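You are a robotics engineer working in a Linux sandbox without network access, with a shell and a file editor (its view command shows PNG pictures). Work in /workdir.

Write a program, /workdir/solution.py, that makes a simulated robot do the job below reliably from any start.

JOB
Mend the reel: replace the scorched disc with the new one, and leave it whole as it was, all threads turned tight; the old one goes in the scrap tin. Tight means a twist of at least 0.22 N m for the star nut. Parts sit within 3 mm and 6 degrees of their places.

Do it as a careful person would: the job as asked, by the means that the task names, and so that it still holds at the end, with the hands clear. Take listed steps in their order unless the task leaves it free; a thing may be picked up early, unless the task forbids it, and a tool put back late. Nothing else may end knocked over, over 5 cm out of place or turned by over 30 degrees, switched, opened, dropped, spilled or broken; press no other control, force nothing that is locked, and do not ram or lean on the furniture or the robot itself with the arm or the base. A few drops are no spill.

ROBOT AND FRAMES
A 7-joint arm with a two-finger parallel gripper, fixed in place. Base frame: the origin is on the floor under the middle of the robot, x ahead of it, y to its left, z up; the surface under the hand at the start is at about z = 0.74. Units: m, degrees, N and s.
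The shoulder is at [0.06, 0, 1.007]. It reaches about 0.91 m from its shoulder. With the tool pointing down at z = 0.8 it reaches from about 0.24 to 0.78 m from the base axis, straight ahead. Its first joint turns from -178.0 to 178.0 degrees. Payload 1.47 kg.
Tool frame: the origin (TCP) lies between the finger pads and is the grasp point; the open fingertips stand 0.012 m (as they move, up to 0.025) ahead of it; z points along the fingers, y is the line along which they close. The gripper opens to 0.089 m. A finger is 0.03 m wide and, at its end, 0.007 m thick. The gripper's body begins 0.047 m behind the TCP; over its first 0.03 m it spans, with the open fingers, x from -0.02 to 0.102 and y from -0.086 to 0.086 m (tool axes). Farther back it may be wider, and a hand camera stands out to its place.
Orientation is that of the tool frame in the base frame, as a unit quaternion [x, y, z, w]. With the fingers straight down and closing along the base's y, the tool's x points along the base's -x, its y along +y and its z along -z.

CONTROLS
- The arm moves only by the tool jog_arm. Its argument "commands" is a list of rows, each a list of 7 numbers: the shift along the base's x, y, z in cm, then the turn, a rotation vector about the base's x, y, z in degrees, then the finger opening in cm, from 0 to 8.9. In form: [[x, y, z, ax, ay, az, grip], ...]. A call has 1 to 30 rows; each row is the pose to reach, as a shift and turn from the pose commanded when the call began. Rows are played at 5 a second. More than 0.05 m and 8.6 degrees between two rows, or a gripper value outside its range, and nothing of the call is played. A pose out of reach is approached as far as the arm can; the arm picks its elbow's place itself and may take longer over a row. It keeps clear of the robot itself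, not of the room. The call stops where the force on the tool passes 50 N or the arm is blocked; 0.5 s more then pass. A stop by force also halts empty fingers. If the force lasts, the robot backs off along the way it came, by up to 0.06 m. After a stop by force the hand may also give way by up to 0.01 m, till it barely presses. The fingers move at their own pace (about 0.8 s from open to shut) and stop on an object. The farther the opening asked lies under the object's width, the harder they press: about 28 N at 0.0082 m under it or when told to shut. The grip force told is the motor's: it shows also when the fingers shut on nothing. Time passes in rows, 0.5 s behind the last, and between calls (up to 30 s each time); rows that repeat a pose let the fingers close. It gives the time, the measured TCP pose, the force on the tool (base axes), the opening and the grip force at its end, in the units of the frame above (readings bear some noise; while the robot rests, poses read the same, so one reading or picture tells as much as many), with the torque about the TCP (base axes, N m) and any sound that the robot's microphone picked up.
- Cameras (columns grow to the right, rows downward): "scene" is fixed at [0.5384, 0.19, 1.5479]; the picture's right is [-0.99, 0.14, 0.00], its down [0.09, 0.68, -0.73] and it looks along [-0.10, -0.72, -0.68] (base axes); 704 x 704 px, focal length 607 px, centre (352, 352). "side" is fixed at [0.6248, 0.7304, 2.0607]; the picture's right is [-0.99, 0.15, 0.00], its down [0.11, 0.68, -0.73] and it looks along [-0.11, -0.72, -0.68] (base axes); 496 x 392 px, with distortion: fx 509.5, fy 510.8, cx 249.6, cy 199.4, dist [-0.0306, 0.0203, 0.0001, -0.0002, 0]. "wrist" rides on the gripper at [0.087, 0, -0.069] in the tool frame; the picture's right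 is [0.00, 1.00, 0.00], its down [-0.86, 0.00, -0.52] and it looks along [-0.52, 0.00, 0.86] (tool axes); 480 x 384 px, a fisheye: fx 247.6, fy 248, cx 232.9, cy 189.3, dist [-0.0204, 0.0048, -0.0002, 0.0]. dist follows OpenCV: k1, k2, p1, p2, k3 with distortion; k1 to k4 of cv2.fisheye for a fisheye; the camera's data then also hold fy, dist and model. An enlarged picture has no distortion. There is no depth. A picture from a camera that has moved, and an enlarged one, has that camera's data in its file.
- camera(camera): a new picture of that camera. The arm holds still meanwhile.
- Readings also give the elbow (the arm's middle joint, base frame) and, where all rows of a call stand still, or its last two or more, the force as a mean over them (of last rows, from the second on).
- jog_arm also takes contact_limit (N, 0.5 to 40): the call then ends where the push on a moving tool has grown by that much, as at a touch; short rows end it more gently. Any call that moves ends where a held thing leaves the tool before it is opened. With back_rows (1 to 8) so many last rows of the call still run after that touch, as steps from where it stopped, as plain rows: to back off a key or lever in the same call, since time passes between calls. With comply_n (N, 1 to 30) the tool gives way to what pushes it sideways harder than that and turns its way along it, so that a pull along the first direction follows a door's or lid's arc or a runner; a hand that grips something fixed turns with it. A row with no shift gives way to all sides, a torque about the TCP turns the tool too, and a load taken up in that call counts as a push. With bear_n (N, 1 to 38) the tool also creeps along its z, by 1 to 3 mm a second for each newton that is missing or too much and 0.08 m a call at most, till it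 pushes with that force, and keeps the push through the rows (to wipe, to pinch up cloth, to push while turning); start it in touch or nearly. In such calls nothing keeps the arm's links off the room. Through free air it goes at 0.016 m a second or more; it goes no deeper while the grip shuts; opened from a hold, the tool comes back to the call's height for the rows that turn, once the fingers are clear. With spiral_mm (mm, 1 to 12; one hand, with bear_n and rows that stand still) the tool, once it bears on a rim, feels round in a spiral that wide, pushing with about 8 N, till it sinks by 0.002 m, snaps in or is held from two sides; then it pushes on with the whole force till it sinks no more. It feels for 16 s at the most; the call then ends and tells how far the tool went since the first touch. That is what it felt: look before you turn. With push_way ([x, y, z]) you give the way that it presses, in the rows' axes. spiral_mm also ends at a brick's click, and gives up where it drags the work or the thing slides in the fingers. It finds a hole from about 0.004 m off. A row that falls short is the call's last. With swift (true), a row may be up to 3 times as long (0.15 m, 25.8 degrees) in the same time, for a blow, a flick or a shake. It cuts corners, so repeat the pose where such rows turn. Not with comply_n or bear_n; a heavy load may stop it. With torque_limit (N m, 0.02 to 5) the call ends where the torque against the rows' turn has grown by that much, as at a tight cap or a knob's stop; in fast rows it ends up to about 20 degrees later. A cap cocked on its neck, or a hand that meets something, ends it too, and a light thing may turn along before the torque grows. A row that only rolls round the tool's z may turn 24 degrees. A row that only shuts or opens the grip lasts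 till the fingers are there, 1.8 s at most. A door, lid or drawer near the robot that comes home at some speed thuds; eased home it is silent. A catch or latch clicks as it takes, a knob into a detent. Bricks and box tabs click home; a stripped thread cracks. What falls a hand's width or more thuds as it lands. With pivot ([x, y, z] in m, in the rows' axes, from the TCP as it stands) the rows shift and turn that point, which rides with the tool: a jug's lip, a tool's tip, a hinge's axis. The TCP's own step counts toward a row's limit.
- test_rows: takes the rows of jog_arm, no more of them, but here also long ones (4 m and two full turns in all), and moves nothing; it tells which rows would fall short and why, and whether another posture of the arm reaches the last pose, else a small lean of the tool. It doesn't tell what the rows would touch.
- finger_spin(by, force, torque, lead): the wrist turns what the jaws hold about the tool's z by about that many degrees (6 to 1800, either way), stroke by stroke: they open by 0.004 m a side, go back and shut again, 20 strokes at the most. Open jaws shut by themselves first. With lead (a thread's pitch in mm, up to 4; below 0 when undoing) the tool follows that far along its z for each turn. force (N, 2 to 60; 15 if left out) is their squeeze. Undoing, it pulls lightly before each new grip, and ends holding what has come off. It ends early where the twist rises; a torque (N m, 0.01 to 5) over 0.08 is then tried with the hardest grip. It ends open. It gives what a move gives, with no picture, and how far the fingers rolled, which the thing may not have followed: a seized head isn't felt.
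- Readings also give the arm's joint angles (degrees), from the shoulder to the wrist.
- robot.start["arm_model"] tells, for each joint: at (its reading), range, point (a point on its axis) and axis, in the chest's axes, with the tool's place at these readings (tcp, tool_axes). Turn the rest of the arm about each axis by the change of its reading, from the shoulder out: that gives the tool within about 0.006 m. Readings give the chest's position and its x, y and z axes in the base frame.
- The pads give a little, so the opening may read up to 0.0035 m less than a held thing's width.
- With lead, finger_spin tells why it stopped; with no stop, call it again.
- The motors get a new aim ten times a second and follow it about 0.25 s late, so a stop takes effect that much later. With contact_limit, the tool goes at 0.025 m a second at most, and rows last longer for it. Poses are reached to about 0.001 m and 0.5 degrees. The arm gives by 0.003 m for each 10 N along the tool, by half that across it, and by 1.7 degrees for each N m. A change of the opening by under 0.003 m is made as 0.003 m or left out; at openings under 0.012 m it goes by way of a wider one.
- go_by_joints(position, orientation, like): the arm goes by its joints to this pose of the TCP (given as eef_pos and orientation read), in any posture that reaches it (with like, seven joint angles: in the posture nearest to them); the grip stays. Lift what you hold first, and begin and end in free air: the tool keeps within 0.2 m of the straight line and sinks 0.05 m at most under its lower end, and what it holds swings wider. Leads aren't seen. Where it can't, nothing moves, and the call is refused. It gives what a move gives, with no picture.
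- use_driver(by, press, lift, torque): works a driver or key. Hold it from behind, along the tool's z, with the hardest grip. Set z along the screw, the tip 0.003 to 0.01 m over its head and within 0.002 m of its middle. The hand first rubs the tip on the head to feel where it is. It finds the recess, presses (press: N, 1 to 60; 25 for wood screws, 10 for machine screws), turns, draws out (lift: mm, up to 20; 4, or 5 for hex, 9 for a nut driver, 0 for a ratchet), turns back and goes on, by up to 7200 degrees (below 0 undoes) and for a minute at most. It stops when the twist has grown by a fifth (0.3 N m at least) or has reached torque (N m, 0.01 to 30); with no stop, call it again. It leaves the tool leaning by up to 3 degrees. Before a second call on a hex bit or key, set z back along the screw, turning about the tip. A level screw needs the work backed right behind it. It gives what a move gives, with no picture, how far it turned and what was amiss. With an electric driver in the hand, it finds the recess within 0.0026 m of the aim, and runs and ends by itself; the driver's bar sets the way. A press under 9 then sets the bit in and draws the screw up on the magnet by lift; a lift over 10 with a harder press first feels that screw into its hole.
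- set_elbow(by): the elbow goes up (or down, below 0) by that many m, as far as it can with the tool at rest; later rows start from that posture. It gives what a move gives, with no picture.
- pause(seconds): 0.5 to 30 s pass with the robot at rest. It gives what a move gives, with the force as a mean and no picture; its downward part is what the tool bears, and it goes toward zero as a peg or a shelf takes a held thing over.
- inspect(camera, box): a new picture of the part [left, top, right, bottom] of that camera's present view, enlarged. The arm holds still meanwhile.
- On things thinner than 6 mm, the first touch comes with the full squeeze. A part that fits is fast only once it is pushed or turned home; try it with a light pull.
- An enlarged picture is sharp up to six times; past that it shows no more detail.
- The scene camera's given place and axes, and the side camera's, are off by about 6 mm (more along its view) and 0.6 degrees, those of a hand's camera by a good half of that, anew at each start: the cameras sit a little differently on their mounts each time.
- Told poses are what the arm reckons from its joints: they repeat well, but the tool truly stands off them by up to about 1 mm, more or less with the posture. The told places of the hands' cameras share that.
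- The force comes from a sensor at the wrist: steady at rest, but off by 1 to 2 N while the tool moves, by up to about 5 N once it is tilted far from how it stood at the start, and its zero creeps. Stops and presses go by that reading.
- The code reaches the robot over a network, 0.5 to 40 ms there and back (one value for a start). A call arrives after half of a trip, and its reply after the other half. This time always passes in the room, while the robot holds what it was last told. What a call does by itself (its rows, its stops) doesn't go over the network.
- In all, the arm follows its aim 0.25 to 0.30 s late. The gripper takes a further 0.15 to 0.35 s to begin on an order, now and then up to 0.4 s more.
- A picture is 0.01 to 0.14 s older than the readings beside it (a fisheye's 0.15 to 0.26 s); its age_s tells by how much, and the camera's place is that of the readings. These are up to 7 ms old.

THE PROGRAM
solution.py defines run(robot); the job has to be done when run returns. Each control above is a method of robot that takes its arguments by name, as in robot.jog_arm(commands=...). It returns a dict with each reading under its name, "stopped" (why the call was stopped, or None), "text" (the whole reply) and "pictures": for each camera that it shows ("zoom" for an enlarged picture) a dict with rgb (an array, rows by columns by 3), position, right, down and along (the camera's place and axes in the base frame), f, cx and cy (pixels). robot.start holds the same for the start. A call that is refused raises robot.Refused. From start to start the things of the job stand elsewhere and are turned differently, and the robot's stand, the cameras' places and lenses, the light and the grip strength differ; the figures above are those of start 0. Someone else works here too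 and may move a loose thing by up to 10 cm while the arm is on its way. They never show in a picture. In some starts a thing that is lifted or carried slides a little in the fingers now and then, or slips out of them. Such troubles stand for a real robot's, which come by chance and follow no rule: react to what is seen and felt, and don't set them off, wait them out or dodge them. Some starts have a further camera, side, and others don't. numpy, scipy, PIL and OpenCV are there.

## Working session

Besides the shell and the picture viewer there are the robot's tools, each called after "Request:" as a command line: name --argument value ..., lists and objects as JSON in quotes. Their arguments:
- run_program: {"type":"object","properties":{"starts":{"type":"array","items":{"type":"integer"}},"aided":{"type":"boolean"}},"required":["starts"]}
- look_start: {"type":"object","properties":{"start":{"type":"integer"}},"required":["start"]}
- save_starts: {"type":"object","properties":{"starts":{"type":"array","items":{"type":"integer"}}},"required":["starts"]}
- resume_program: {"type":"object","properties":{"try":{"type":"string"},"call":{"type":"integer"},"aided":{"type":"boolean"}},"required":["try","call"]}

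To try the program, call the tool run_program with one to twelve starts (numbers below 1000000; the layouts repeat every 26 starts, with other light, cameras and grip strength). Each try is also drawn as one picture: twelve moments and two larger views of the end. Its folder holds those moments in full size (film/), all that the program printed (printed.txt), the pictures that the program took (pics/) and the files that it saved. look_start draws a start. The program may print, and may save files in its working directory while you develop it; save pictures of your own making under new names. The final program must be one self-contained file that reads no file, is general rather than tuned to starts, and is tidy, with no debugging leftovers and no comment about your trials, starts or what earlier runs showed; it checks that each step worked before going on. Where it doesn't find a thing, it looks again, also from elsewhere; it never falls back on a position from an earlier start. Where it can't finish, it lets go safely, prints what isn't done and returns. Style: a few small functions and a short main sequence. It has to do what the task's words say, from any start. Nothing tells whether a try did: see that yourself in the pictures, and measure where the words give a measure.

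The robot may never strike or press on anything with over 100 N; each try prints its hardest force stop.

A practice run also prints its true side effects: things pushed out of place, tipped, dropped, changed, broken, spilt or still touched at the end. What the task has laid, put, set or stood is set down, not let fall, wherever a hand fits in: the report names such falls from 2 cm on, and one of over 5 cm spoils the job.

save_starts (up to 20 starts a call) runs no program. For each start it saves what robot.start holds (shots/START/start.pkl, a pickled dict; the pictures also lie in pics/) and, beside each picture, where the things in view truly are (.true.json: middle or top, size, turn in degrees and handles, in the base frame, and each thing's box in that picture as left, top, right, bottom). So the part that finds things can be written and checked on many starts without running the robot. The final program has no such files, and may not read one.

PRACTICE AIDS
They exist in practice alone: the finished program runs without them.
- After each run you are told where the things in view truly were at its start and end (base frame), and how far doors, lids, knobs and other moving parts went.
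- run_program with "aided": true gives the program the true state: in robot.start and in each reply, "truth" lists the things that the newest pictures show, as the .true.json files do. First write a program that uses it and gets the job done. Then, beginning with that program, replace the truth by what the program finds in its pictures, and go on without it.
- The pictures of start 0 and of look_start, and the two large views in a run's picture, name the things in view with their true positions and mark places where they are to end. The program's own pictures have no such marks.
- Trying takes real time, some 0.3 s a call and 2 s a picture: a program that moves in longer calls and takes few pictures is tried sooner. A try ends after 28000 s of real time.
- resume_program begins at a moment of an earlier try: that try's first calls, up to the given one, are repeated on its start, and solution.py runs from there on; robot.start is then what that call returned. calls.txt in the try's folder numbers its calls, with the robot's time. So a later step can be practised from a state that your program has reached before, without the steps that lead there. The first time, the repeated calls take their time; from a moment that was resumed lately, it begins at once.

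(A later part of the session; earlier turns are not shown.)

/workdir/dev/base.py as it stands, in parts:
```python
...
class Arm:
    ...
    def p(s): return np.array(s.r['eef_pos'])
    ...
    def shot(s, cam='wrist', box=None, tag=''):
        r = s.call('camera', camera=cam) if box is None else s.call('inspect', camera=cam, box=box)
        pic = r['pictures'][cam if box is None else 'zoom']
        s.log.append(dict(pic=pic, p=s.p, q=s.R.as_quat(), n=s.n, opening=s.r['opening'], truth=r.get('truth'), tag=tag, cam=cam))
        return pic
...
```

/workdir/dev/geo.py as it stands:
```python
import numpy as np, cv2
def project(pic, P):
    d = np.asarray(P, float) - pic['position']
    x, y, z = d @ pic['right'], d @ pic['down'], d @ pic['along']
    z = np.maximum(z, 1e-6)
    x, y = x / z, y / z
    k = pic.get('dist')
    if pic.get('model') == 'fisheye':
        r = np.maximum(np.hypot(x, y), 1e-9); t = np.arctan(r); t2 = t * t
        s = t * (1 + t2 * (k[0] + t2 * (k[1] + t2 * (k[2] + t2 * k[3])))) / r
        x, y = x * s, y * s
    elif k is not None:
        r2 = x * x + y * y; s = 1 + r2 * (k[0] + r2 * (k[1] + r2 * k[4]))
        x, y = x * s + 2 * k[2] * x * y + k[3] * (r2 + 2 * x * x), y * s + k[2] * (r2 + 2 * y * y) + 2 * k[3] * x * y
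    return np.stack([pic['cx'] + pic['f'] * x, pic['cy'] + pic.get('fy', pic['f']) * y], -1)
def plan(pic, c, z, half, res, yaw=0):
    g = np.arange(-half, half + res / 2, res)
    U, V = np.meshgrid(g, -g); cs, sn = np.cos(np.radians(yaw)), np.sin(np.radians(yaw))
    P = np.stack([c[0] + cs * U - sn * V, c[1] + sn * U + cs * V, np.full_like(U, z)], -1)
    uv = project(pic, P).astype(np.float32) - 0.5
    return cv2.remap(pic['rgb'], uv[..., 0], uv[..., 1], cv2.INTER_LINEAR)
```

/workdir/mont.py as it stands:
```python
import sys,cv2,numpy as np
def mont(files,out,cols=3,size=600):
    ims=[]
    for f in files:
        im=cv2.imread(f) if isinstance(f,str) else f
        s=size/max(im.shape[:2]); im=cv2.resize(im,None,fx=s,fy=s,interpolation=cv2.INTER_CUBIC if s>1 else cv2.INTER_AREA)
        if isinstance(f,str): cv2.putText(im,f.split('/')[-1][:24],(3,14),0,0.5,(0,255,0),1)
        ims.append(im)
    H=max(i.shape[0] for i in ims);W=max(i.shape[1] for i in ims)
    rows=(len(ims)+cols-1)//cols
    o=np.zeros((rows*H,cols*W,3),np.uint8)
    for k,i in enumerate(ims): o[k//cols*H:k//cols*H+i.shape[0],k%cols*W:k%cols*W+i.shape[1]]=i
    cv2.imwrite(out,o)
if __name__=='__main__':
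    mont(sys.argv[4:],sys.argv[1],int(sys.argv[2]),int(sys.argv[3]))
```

```bash
cd /workdir && cat > dev/lay.py <<'E'
import sys; sys.path.insert(0,'.'); sys.path.insert(0,'dev')
from geo import *; from mont import mont; import pickle,json
ims=[]
for n in range(26):
    s=pickle.load(open(f'shots/{n}/start.pkl','rb'))
    T={t['name']:t for t in json.load(open(f'shots/{n}/pics/000_scene.true.json'))['things']}
    c=np.array(T['reel spool']['centre'][:2]); back=T['reel spool']['yaw']+90
    im=plan(s['pictures']['scene'],c,0.74,0.45,0.002,back-90)[...,::-1].copy()
    cv2.putText(im,f"{n} {np.round(s['eef_pos'],2)}",(3,14),0,0.5,(0,255,0),1); ims.append(im)
mont(ims,'pics/lay.png',6,330)
print(s.keys()); print(s['arm_model'])
E
python3 dev/lay.py
```

```text
dict_keys(['stopped', 'text', 't', 'eef_pos', 'orientation', 'ft_force', 'torque', 'opening', 'grasp_force', 'joint angles', 'elbow', 'chest position', 'chest axes', 'pictures', 'arm_model'])
{'at': [-37.96, -19.73, 8.69, 112.69, 2.87, 86.79, 149.94], 'range': [[-175.0, 175.0], [-116.0, 118.0], [-175.0, 175.0], [-3.0, 181.0], [-175.0, 175.0], [-95.0, 178.0], [-175.0, 175.0]], 'point': [[0.06, 0.0, 0.0], [0.06, 0.0, 0.0], [-0.018, 0.0608, 0.2758], [0.0254, 0.0371, 0.2933], [0.3274, -0.1323, 0.3517], [0.3274, -0.1323, 0.3517], [0.3933, -0.1703, 0.2548]], 'axis': [[0.0, 0.0, 1.0], [0.6151, 0.7885, 0.0], [-0.2662, 0.2077, 0.9413], [0.4958, 0.8669, -0.051], [0.8653, -0.4982, -0.0551], [0.4989, 0.8667, -0.001], [0.0003, -0.0013, -1.0]], 'slides': [False, False, False, False, False, False, False], 'tcp': [0.3934, -0.1705, 0.105], 'tool_axes': [[-1.0, -0.0023, -0.0003], [-0.0023, 1.0, -0.0013], [0.0003, -0.0013, -1.0]]}
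```

View /workdir/pics/lay.png

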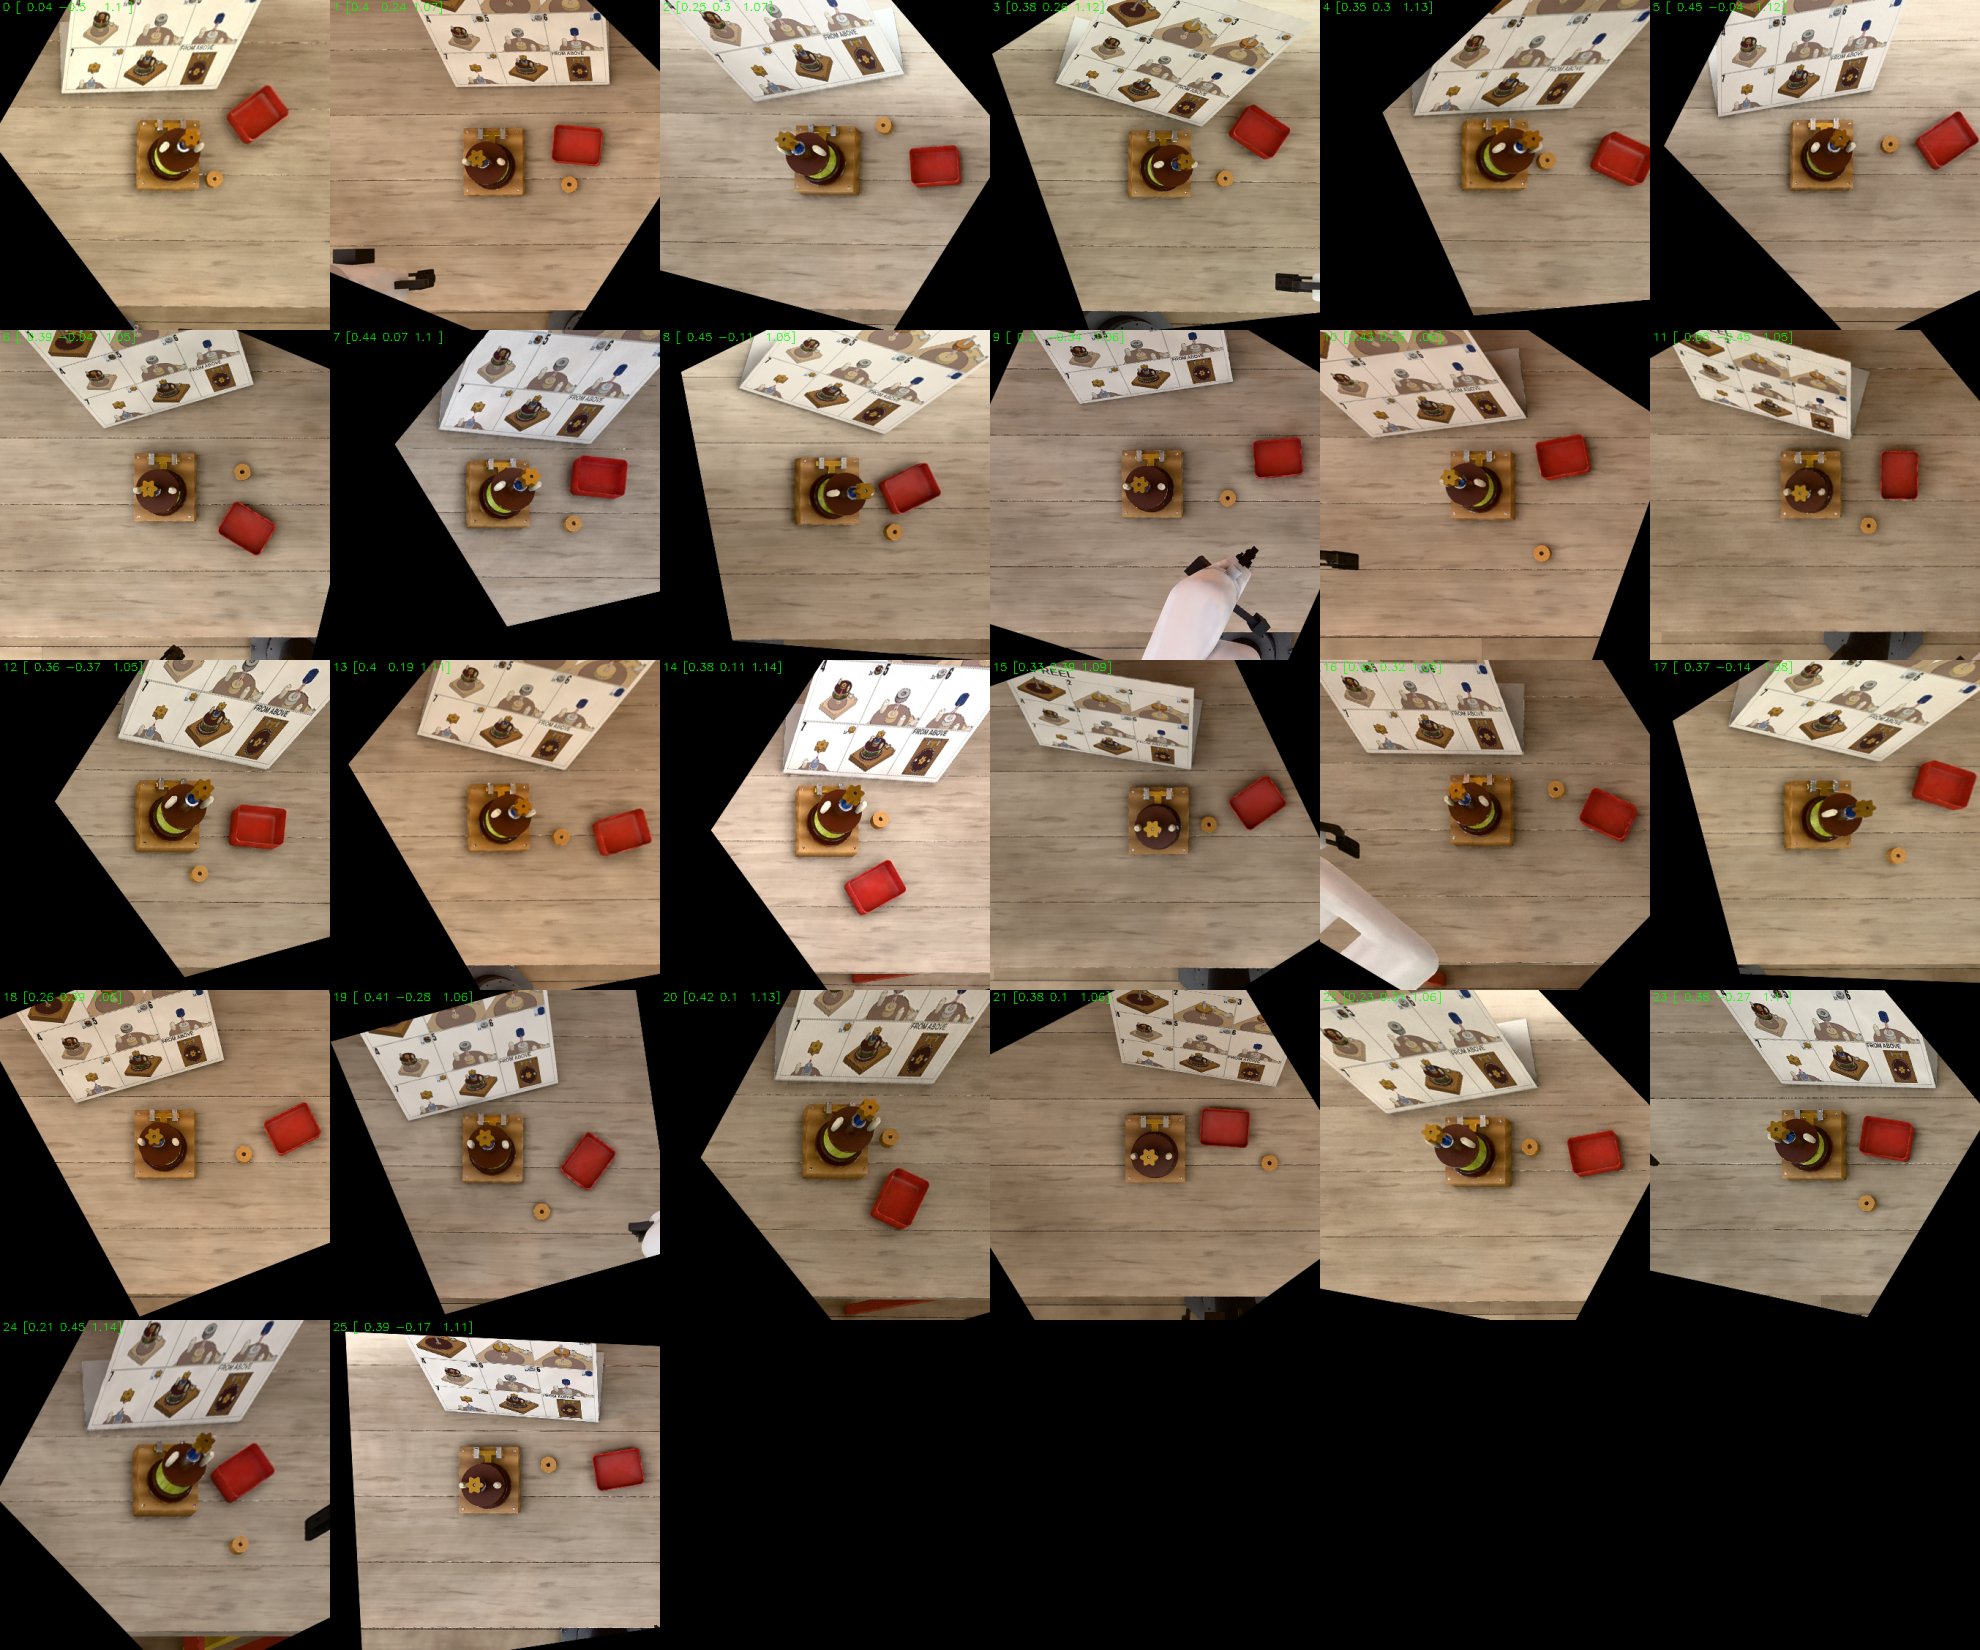

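```bash
cd /workdir && cat > dev/col.py <<'E'
import sys; sys.path.insert(0,'.'); sys.path.insert(0,'dev')
from geo import *; import pickle,json
np.set_printoptions(precision=2,suppress=True,linewidth=200)
def col(pic,c,z,r):
    a=np.linspace(0,6.28,36); P=np.stack([c[0]+r*np.cos(a),c[1]+r*np.sin(a),0*a+z],-1)
    uv=project(pic,P).astype(int); h,w=pic['rgb'].shape[:2]
    ok=(uv[:,0]>=0)&(uv[:,0]<w)&(uv[:,1]>=0)&(uv[:,1]<h)
    if ok.sum()<20: return np.full(3,np.nan)
    return np.median(pic['rgb'][uv[ok,1],uv[ok,0]],0)
def ch(c): return np.array([np.log((c[0]+5)/(c[2]+5)),np.log((c[0]+5)/(c[1]+5)),c[0]])
for cam in('scene','side','wrist'):
  rows=[]
  for n in range(26):
    s=pickle.load(open(f'shots/{n}/start.pkl','rb')); pic=s['pictures'][cam]
    T={t['name']:t for t in json.load(open(f'shots/{n}/pics/000_scene.true.json'))['things']}
    c=T['reel spool']['centre']
    rows.append([ch(col(pic,c,.74,.2)),ch(col(pic,T['new disc']['centre'],.75,.014)),ch(col(pic,T['scrap']['top'],.75,.02)),ch(col(pic,c,.806,.04)),ch(col(pic,c,.857,.011))])
  rows=np.array(rows); print(cam)
  for k,nm in enumerate(['table','disc','tin','flange','nut']): print(nm,np.nanmin(rows[:,k],0),np.nanmedian(rows[:,k],0),np.nanmax(rows[:,k],0),'rel',np.nanmin(rows[:,k]-rows[:,0],0),np.nanmax(rows[:,k]-rows[:,0],0))
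E
python3 dev/col.py 2>&1 | grep -v Warn; python3 mont.py pics/w.png 6 320 shots/{0..23}/pics/000_wrist.png
```

```text
scene
table [  0.19   0.1  139.5 ] [  0.32   0.14 159.75] [  0.46   0.2  220.  ] rel [0. 0. 0.] [0. 0. 0.]
disc [ 0.31  0.16 96.  ] [  0.91   0.3  175.25] [  1.31   0.44 219.  ] rel [  0.06   0.   -49.5 ] [ 0.85  0.24 36.5 ]
tin [  1.17   1.05 128.5 ] [  1.75   1.32 156.25] [  2.22   1.53 210.  ] rel [  0.84   0.91 -22.  ] [1.85 1.42 7.5 ]
flange [ 0.8   0.39 57.5 ] [ 1.76  0.65 71.75] [ 2.44  0.87 99.  ] rel [   0.51    0.29 -121.  ] [  2.03   0.73 -75.  ]
nut [ 0.23  0.09 87.  ] [  1.74   0.35 147.  ] [  3.08   0.57 182.  ] rel [ -0.03  -0.03 -71.5 ] [ 2.62  0.38 24.  ]
side
table [  0.15   0.02 143.  ] [  0.34   0.15 167.  ] [  0.45   0.2  208.  ] rel [0. 0. 0.] [0. 0. 0.]
disc [  0.56   0.11 131.  ] [  0.97   0.34 178.75] [  1.23   0.42 248.5 ] rel [  0.3    0.07 -50.  ] [ 0.81  0.23 41.  ]
tin [  1.18   1.08 133.  ] [  1.84   1.38 158.25] [  2.26   1.58 210.  ] rel [  0.9    0.92 -28.5 ] [1.93 1.42 2.  ]
flange [ 0.42  0.33 59.  ] [ 1.92  0.76 73.5 ] [  2.33   0.87 105.5 ] rel [   0.12    0.18 -115.  ] [  1.99   0.73 -77.  ]
nut [ 0.48  0.17 27.  ] [  1.95   0.42 138.25] [  2.89   0.6  224.5 ] rel [   0.16    0.04 -159.  ] [ 2.55  0.45 51.5 ]
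wrist
table [  0.1   -0.01 149.5 ] [  0.33   0.15 173.25] [  0.55   0.27 209.  ] rel [0. 0. 0.] [0. 0. 0.]
disc [ 0.74  0.22 46.  ] [  0.94   0.32 185.  ] [  1.34   0.51 240.  ] rel [   0.36    0.12 -115.5 ] [ 0.84  0.25 42.  ]
tin [ 0.35 -0.01 26.  ] [  1.9    1.38 159.  ] [  2.3    1.51 202.5 ] rel [   0.03   -0.14 -176.5 ] [1.94 1.43 6.5 ]
flange [ 0.51  0.31 58.  ] [ 1.37  0.69 76.  ] [  2.3    0.94 106.  ] rel [   0.19    0.14 -138.  ] [  1.86   0.73 -79.5 ]
nut [ 0.38  0.02 39.  ] [  1.59   0.39 151.25] [  2.93   0.62 220.  ] rel [   0.29    0.03 -129.  ] [ 2.38  0.35 47.  ]
```

View /workdir/pics/w.png

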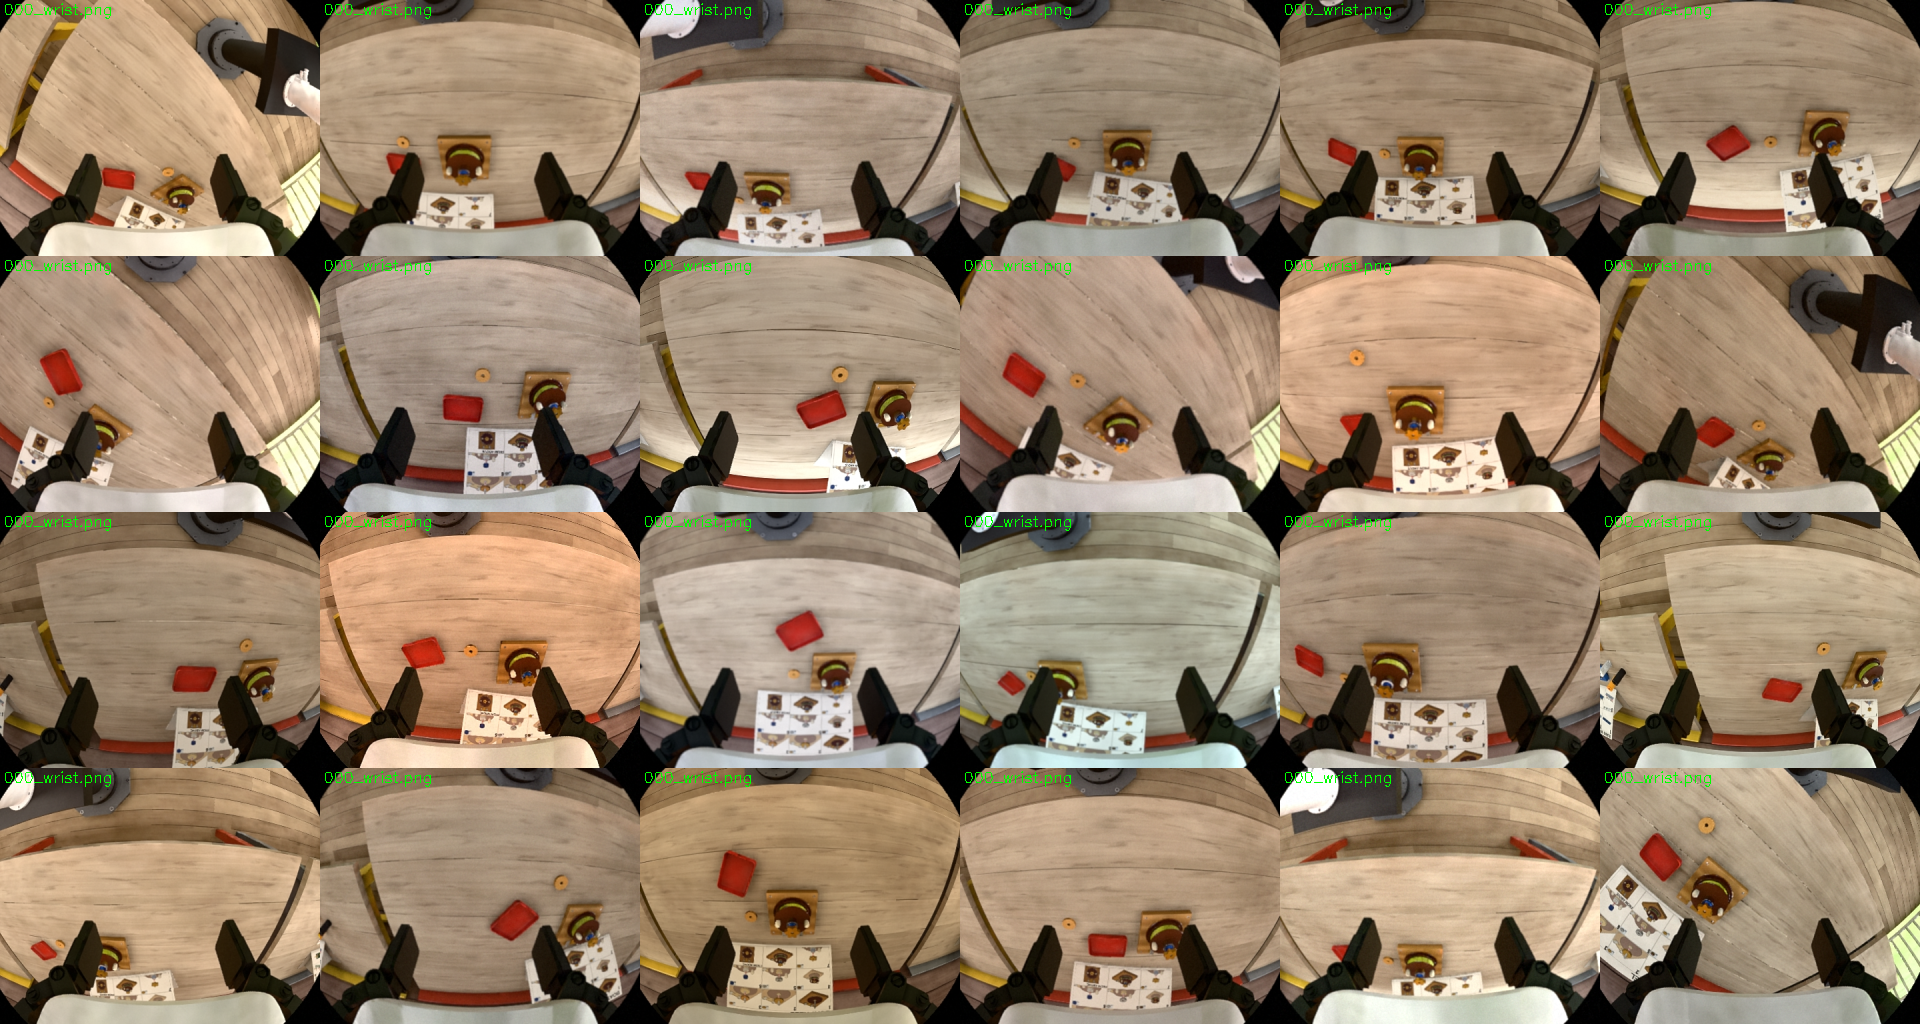

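```bash
mkdir -p /workdir/src && cd /workdir && cat > src/a_head.py <<'E'
"""Mend the reel: swap its scorched drag disc for the new one and screw it together again."""
from collections import namedtuple

import cv2
import numpy as np
from scipy.optimize import least_squares
from scipy.spatial.transform import Rotation as Rot

TABLE = 0.74                        # height of the bench
SHOULDER = np.array([0.06, 0.0])
UP = np.array([0.0, 0.0, 1.0])
ANGLES = np.radians(np.arange(0, 360, 4))

# outline: radii of the top face at ANGLES; period: turn after which it looks the same (0: round);
# height: top face over the bench when it lies there; seat: the same on the spindle;
# width: between the fingers; bite: how far the fingertips go under the top face.
Part = namedtuple("Part", "name colour outline period bore height seat width bite", defaults=[0] * 6)


def circle(radius):
    return np.full(len(ANGLES), radius)


STAR = 0.0190 + 0.0034 * np.cos(6 * ANGLES)
OBLONG = ((np.cos(ANGLES) / 0.065) ** 10 + (np.sin(ANGLES) / 0.05) ** 10) ** -0.1
NUT = Part("star nut", "brass", STAR, 60, 0.0043, 0.016, 0.117, 0.039, 0.0135)
SPRING = Part("spring pack", "blue", circle(0.0125), 0, 0.0064, 0.0135, 0.1015, 0.024, 0.0105)
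COLLAR = Part("thrust collar", "steel", circle(0.0167), 0, 0.0064, 0.010, 0.088, 0.033, 0.008)
SPOOL = Part("spool", "brass", circle(0.0158), 0, 0.0057, 0.044, 0.078, 0.032, 0.0095)
OLD_DISC = Part("scorched disc", "dark", circle(0.0218), 0, 0.0063, 0.010, 0.051, 0.044, 0.0055)
NEW_DISC = Part("new disc", "orange", circle(0.0218), 0, 0.0063, 0.010, 0.051, 0.044, 0.0055)
FLANGE = Part("spool", "maroon", circle(0.055), 0, 0, 0.032, 0.066)
TIN = Part("scrap tin", "red", OBLONG, 180, 0, 0.022)

# Tests on warmth (log of red over blue), redness (log of red over green) and brightness.
COLOURS = {
    "brass": lambda warm, red, value: (warm > 0.1) & (red < 0.75) & (value > 45),
    "blue": lambda warm, red, value: warm < -0.3,
    "steel": lambda warm, red, value: (abs(warm) < 0.55) & (value > 60),
    "dark": lambda warm, red, value: (value < 150) & (red < 0.6) & (warm > -0.3),
    "orange": lambda warm, red, value: (warm > 0.4) & (red < 0.65) & (value > 100),
    "maroon": lambda warm, red, value: (red > 0.25) & (red < 1.05) & (value < 135),
    "red": lambda warm, red, value: red > 0.9,
}

# Where a part's top face is, how it is turned, and how well its edges were seen (0 to 1).
Pose = namedtuple("Pose", "at rot score", defaults=[1.0])


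class Trouble(Exception):
    """A step that could not be done."""


def spin(degrees):
    return Rot.from_euler("z", degrees, degrees=True)


def heading(rot):
    x = rot.apply([1.0, 0.0, 0.0])
    return np.degrees(np.arctan2(x[1], x[0]))


def wrap(angle, period=360):
    return (angle + period / 2) % period - period / 2


def point(xy, z):
    return np.array([xy[0], xy[1], z])

E
cat > src/b_vision.py <<'E'

# ---------------------------------------------------------------- seeing

def project(pic, points):
    """Pixel places of points in the base frame."""
    d = np.asarray(points, float) - pic["position"]
    depth = np.maximum(d @ pic["along"], 1e-3)
    x, y = d @ pic["right"] / depth, d @ pic["down"] / depth
    r, k = np.hypot(x, y) + 1e-9, pic.get("dist")
    if pic.get("model") == "fisheye":
        t = np.arctan(r)
        scale = t * np.polyval([*k[::-1], 1], t * t) / r
    else:
        scale = 1 if k is None else np.polyval([k[4], k[1], k[0], 1], np.minimum(r * r, 1))
    return np.stack([pic["cx"] + pic["f"] * x * scale, pic["cy"] + pic.get("fy", pic["f"]) * y * scale], -1)


def sample(pic, points, blur):
    """Colours at a grid of points, smoothed over `blur` metres, and which of them are in view."""
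    uv = np.clip(project(pic, points) - 0.5, -9, 9999).astype(np.float32)
    distance = np.linalg.norm(points.mean((0, 1)) - pic["position"])
    image = cv2.GaussianBlur(pic["rgb"].astype(np.float32), (0, 0), max(0.3, blur * pic["f"] / distance))
    seen = ((uv > 0) & (uv < np.array(image.shape[1::-1]) - 1)).all(-1)
    return cv2.remap(image, uv[..., 0], uv[..., 1], cv2.INTER_LINEAR, borderMode=cv2.BORDER_REPLICATE), seen


def edges_of(part):
    """Points and normals, as complex numbers, of the rim and the bore of a part's top face."""
    rings = [r * np.exp(1j * ANGLES) for r in [part.outline] + [part.bore] * (part.bore > 0)]
    normals = np.concatenate([-1j * (np.roll(ring, -1) - np.roll(ring, 1)) for ring in rings])
    return np.concatenate(rings), normals / abs(normals)


def has_colour(part, image):
    red, green, blue = np.moveaxis(image + 5, -1, 0)
    return COLOURS[part.colour](np.log(red / blue), np.log(red / green), image.max(-1))


def match(pic, part, near, half):
    """Best match of a level part at the height of `near`, within `half` metres of it."""
    size = part.outline.max()
    step = size / (20 if half < 0.1 else 12)
    m = int(size / step) + 2
    grid = np.arange(-int(half / step) - m, int(half / step) + m + 1) * step
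    places = near + np.stack([*np.meshgrid(grid, grid), np.zeros((len(grid),) * 2)], -1)
    image, seen = sample(pic, places, step / 2)
    dy, dx = np.gradient(cv2.GaussianBlur(np.log(image + 30), (0, 0), 0.8), axis=(0, 1))
    field = ((dx + 1j * dy) ** 2).sum(-1) * seen
    field /= abs(field) + 0.04 ** 2
    radii = np.hypot(*np.mgrid[-m:m + 1, -m:m + 1]) * step
    face = (radii > 1.2 * part.bore) & (radii < 0.95 * part.outline.min())
    tint = cv2.filter2D((has_colour(part, image) & seen).astype(np.float32), -1, face / face.sum())
    points, normals = edges_of(part)
    weights = np.where(np.arange(len(points)) < len(ANGLES), 2.0, 1.0)
    best = Pose(near, spin(0), -1.0)
    for yaw in range(0, part.period or 1, 5):
        turn = np.exp(1j * np.radians(yaw))
        cells, kernel = points * turn / step + m * (1 + 1j), np.zeros(radii.shape, complex)
        np.add.at(kernel, (np.rint(cells.imag).astype(int), np.rint(cells.real).astype(int)),
                  (normals * turn) ** 2 * weights / weights.sum())
        score = cv2.filter2D(field.real, -1, kernel.real) + cv2.filter2D(field.imag, -1, kernel.imag)
        score = (score * np.clip(tint / 0.6, 0, 1))[m:-m, m:-m]
        row, column = np.unravel_index(score.argmax(), score.shape)
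        if score[row, column] > best.score:
            best = Pose(places[row + m, column + m], spin(yaw), score[row, column])
    return best


def flat(z):
    return np.stack([z.real, z.imag, np.zeros(z.shape)], -1)


def trace(pic, part, pose, reach):
    """Pixels of the strongest edges within `reach` of the posed outline, and their directions."""
    points, normals = edges_of(part)
    offsets = np.linspace(-reach, reach, 41)
    places = pose.at + flat(points[:, None] + normals[:, None] * offsets) @ pose.rot.as_matrix().T
    image, seen = sample(pic, places, 0.00015)
    strength = np.linalg.norm(np.gradient(np.sqrt(image), axis=1), axis=2) * seen
    peak = strength.argmax(1)
    found = places[np.arange(len(points)), peak]
    pixels = project(pic, found)
    along = project(pic, found + pose.rot.apply(flat(normals * 1e-3j))) - pixels
    across = along[:, ::-1] * [1, -1] / np.linalg.norm(along, axis=1)[:, None]
    valid = (peak > 0) & (peak < 40) & seen.all(1)
    return pixels, across * valid[:, None] * np.linalg.norm(pose.at - pic["position"]) / pic["f"]


def misfit(pic, part, pose, traced):
    """How far, in units of 0.1 mm, the traced edges lie from the posed outline."""
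    pixels, across = traced
    return ((project(pic, pose.at + pose.rot.apply(flat(edges_of(part)[0]))) - pixels) * across).sum(1) / 1e-4


def nudge(pose, x):
    return Pose(pose.at + x[:3], Rot.from_rotvec(x[3:6]) * pose.rot)


def refine(pic, part, guess, height_doubt=0.0003, tilt_doubt=0.001):
    """Fit a pose to a part's edges; height and tilt may leave the guess by about their doubts."""
    doubt = np.array([0.01, 0.01, height_doubt, tilt_doubt, tilt_doubt, 0.2 if part.period else 0.001])
    x = np.zeros(6)
    for reach in (0.002, 0.0012, 0.0008):
        traced = trace(pic, part, nudge(guess, x), reach)
        x = least_squares(lambda v: np.r_[soft(misfit(pic, part, nudge(guess, v), traced)) / 4, v / doubt],
                          x, x_scale=doubt).x
    pose = nudge(guess, x)
    close = (abs(misfit(pic, part, pose, traced)) < 2.5) & traced[1].any(1)
    return pose._replace(score=close.mean())


def soft(errors):
    """Errors rescaled so that stray edges count for little in a least-squares fit."""
    return np.sign(errors) * np.sqrt(np.log1p(errors ** 2))


def knob_line(pic, spool):
    """Heading of the line through the spool's two white knobs."""
    towards = np.angle(complex(*(pic["position"] - spool)[:2]))
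    angles = towards + np.radians(np.arange(-105, 106))
    places = spool + flat(np.exp(1j * angles)[:, None] * np.linspace(0.036, 0.044, 5))
    image, seen = sample(pic, places, 0.0005)
    white = (image.min(-1) * seen).mean(1)
    knob = (white > (np.median(white) + white.max()) / 2).astype(float)
    middle = np.convolve(knob, np.ones(21), "same").argmax()
    near = abs(np.arange(len(angles)) - middle) < 20
    return np.degrees(np.average(angles, weights=knob * near + 1e-9))

E
cat > dev/t1.py <<'E'
import sys,time; sys.path.insert(0,'.')
exec(open('src/a_head.py').read()+open('src/b_vision.py').read())
import pickle,json
np.set_printoptions(precision=1,suppress=True,linewidth=200)
for n in range(26):
    s=pickle.load(open(f'shots/{n}/start.pkl','rb'))
    T={t['name']:t for t in json.load(open(f'shots/{n}/pics/000_scene.true.json'))['things']}
    out=f'{n:2d} '; t=time.time()
    for cam in('scene','side','wrist'):
        pic=s['pictures'][cam]
        f=match(pic,FLANGE,np.array([.45,0,.806]),.65)
        c=np.array(T['reel spool']['centre'])
        d=match(pic,NEW_DISC,point(c,.75),.45); k=match(pic,TIN,point(c,.762),.45)
        e=lambda p,q:'%4.0f/%.2f '%(1000*np.linalg.norm(p.at[:2]-q[:2]),p.score)
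        out+=' | '+e(f,c)+e(d,T['new disc']['centre'])+e(k,T['scrap']['top'])
    print(out,'%.1f'%(time.time()-t))
E
python3 dev/t1.py
```

```text
 0  |   27/0.62    4/0.85    8/0.92  |   18/0.64   20/0.68   10/0.91  |    6/0.76    2/0.73   17/0.87  0.7
 1  |   23/0.70    8/0.91    7/0.97  |   29/0.71    5/0.85    6/0.94  |   50/0.62    7/0.79   19/0.48  0.6
 2  |   41/0.70   24/0.88   28/0.96  |   21/0.70    3/0.79   14/0.93  |   41/0.65   15/0.60    5/0.58  0.6
 3  |   19/0.69   16/0.87   23/0.94  |   31/0.69    5/0.86    9/0.97  |   40/0.63    5/0.76   24/0.57  0.6
 4  |   13/0.61   18/0.92   11/0.86  |   43/0.68    4/0.84    5/0.95  |   40/0.62    8/0.70   23/0.89  0.6
 5  |   25/0.70   16/0.91    9/0.92  |   31/0.65    3/0.87    8/0.95  |   37/0.67    7/0.81   14/0.96  0.6
 6  |    6/0.73   10/0.90   10/0.94  |   22/0.57    2/0.81    5/0.92  |   51/0.41    2/0.75    5/0.95  0.6
 7  |   47/0.69   19/0.89   30/0.93  |   25/0.64    4/0.71   18/0.92  |   33/0.59    8/0.80   17/0.95  0.6
 8  |   29/0.66    9/0.87   21/0.91  |    7/0.80    4/0.61    7/0.78  |    3/0.71    4/0.87    7/0.94  0.6
 9  |    9/0.72   12/0.91   15/0.97  |   27/0.59    8/0.81   18/0.89  |   53/0.70   10/0.80   17/0.95  0.6
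10  |   10/0.68    7/0.93    9/0.94  |   30/0.65   16/0.75   13/0.91  |   32/0.58    6/0.74   13/0.45  0.6
11  |   18/0.70   15/0.88   20/0.96  |   30/0.68    5/0.77   16/0.92  |   15/0.71   11/0.66   21/0.85  0.6
12  |   22/0.71    5/0.88   21/0.91  |   56/0.49  374/0.46   20/0.93  |   11/0.70    6/0.83    1/0.93  0.6
13  |   31/0.63    1/0.81   16/0.90  |   24/0.68    2/0.81    5/0.95  |   10/0.60    3/0.68   10/0.90  0.6
14  |   37/0.72   16/0.86   20/0.94  |   43/0.67   13/0.81   14/0.96  |   42/0.56    1/0.58    2/0.97  0.6
15  |   22/0.70   12/0.91   10/0.96  |    6/0.65    6/0.72   17/0.89  |   54/0.45    3/0.63   17/0.90  0.6
16  |   15/0.70   16/0.87   12/0.95  |   18/0.59   10/0.82   19/0.94  |   23/0.53  493/0.64   17/0.89  0.6
17  |   12/0.67   11/0.84   21/0.87  |   12/0.66   10/0.63   27/0.89  |    3/0.68    1/0.84   10/0.92  0.6
18  |   17/0.74    9/0.90    9/0.97  |    8/0.69    9/0.82   11/0.93  |   85/0.33   11/0.58   34/0.88  0.6
19  |   19/0.69    6/0.91   11/0.96  |   56/0.68  314/0.54   12/0.93  |    5/0.79    6/0.83    2/0.94  0.6
20  |   18/0.65   24/0.86    7/0.90  |   38/0.71   14/0.83   18/0.94  |   31/0.66   11/0.82    7/0.97  0.6
21  |    3/0.71    7/0.91    9/0.95  |   26/0.65    3/0.79    9/0.87  |  242/0.60    6/0.83    9/0.92  0.6
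22  |   15/0.67   16/0.91   15/0.92  |   18/0.68    2/0.72   16/0.92  |   59/0.69    9/0.64   17/0.47  0.6
23  |   25/0.63    9/0.90   12/0.96  |   23/0.65   11/0.86    6/0.94  |   36/0.59    4/0.86    8/0.95  0.6
24  |   21/0.70   16/0.86   34/0.88  |   58/0.64    7/0.84   13/0.93  |   50/0.68    4/0.73  481/0.21  0.6
25  |    8/0.73   10/0.91    9/0.96  |   24/0.71    1/0.82   16/0.90  |    7/0.75  332/0.43    6/0.93  0.6
```

```bash
cd /workdir && cat > dev/t2.py <<'E'
import sys,time,glob; sys.path.insert(0,'.')
exec(open('src/a_head.py').read()+open('src/b_vision.py').read())
import pickle,json
np.set_printoptions(precision=2,suppress=True,linewidth=200)
cal=pickle.load(open('dev/cal2.pkl','rb'))
def fix(e,x=cal):
    R=Rot.from_quat(e['q']); p=dict(e['pic']); W=R*Rot.from_rotvec(x[3:6])*R.inv()
    p['position']=p['position']+R.apply(x[:3])
    for k in('right','down','along'): p[k]=W.apply(p[k])
    return p
P={'star nut':NUT,'spring pack':SPRING,'thrust collar':COLLAR,'reel spool':SPOOL,'scorched disc':OLD_DISC,'new disc':NEW_DISC}
for run in('004','008','009','010','011'):
  L=pickle.load(open(f'runs/{run}_start2/log.pkl','rb'))
  for i,e in enumerate(L):
    if e['cam']!='wrist' or not e['truth']: continue
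    pic=fix(e)
    ts=[t for t in e['truth'] if t['name'] in P and np.hypot(*(np.array(t['centre'][:2])-e['p'][:2]))<0.01]
    if not ts: continue
    t=max(ts,key=lambda t:t['foot_top_z'][1]); part=P[t['name']]
    top=point(t['centre'],t['foot_top_z'][1]-(0.012 if part is SPOOL else 0))
    t0=time.time(); m=match(pic,part,top+[0.005,-0.004,0],0.03); t1=time.time()
    a=refine(pic,part,m); t2=time.time(); b=refine(pic,part,m,0.004,0.1)
    print(run,i,e['tag'],part.name,'h %.3f'%(e['p'][2]-top[2]),(m.at-top)*1000,'%.2f'%m.score,'|',(a.at-top)*1000,'%.2f'%a.score,'|',(b.at-top)*1000,b.rot.as_euler('zyx',degrees=True),'%.2f'%b.score,'t %.2f %.2f'%(t1-t0,t2-t1), knob_line(pic,a.at).round(1) if part is SPOOL or run=='004' else '')
E
python3 dev/t2.py
```

```text
Traceback (most recent call last):
  File "/workdir/dev/t2.py", line 15, in <module>
    if e['cam']!='wrist' or not e['truth']: continue
       ~^^^^^^^
KeyError: 'cam'
```

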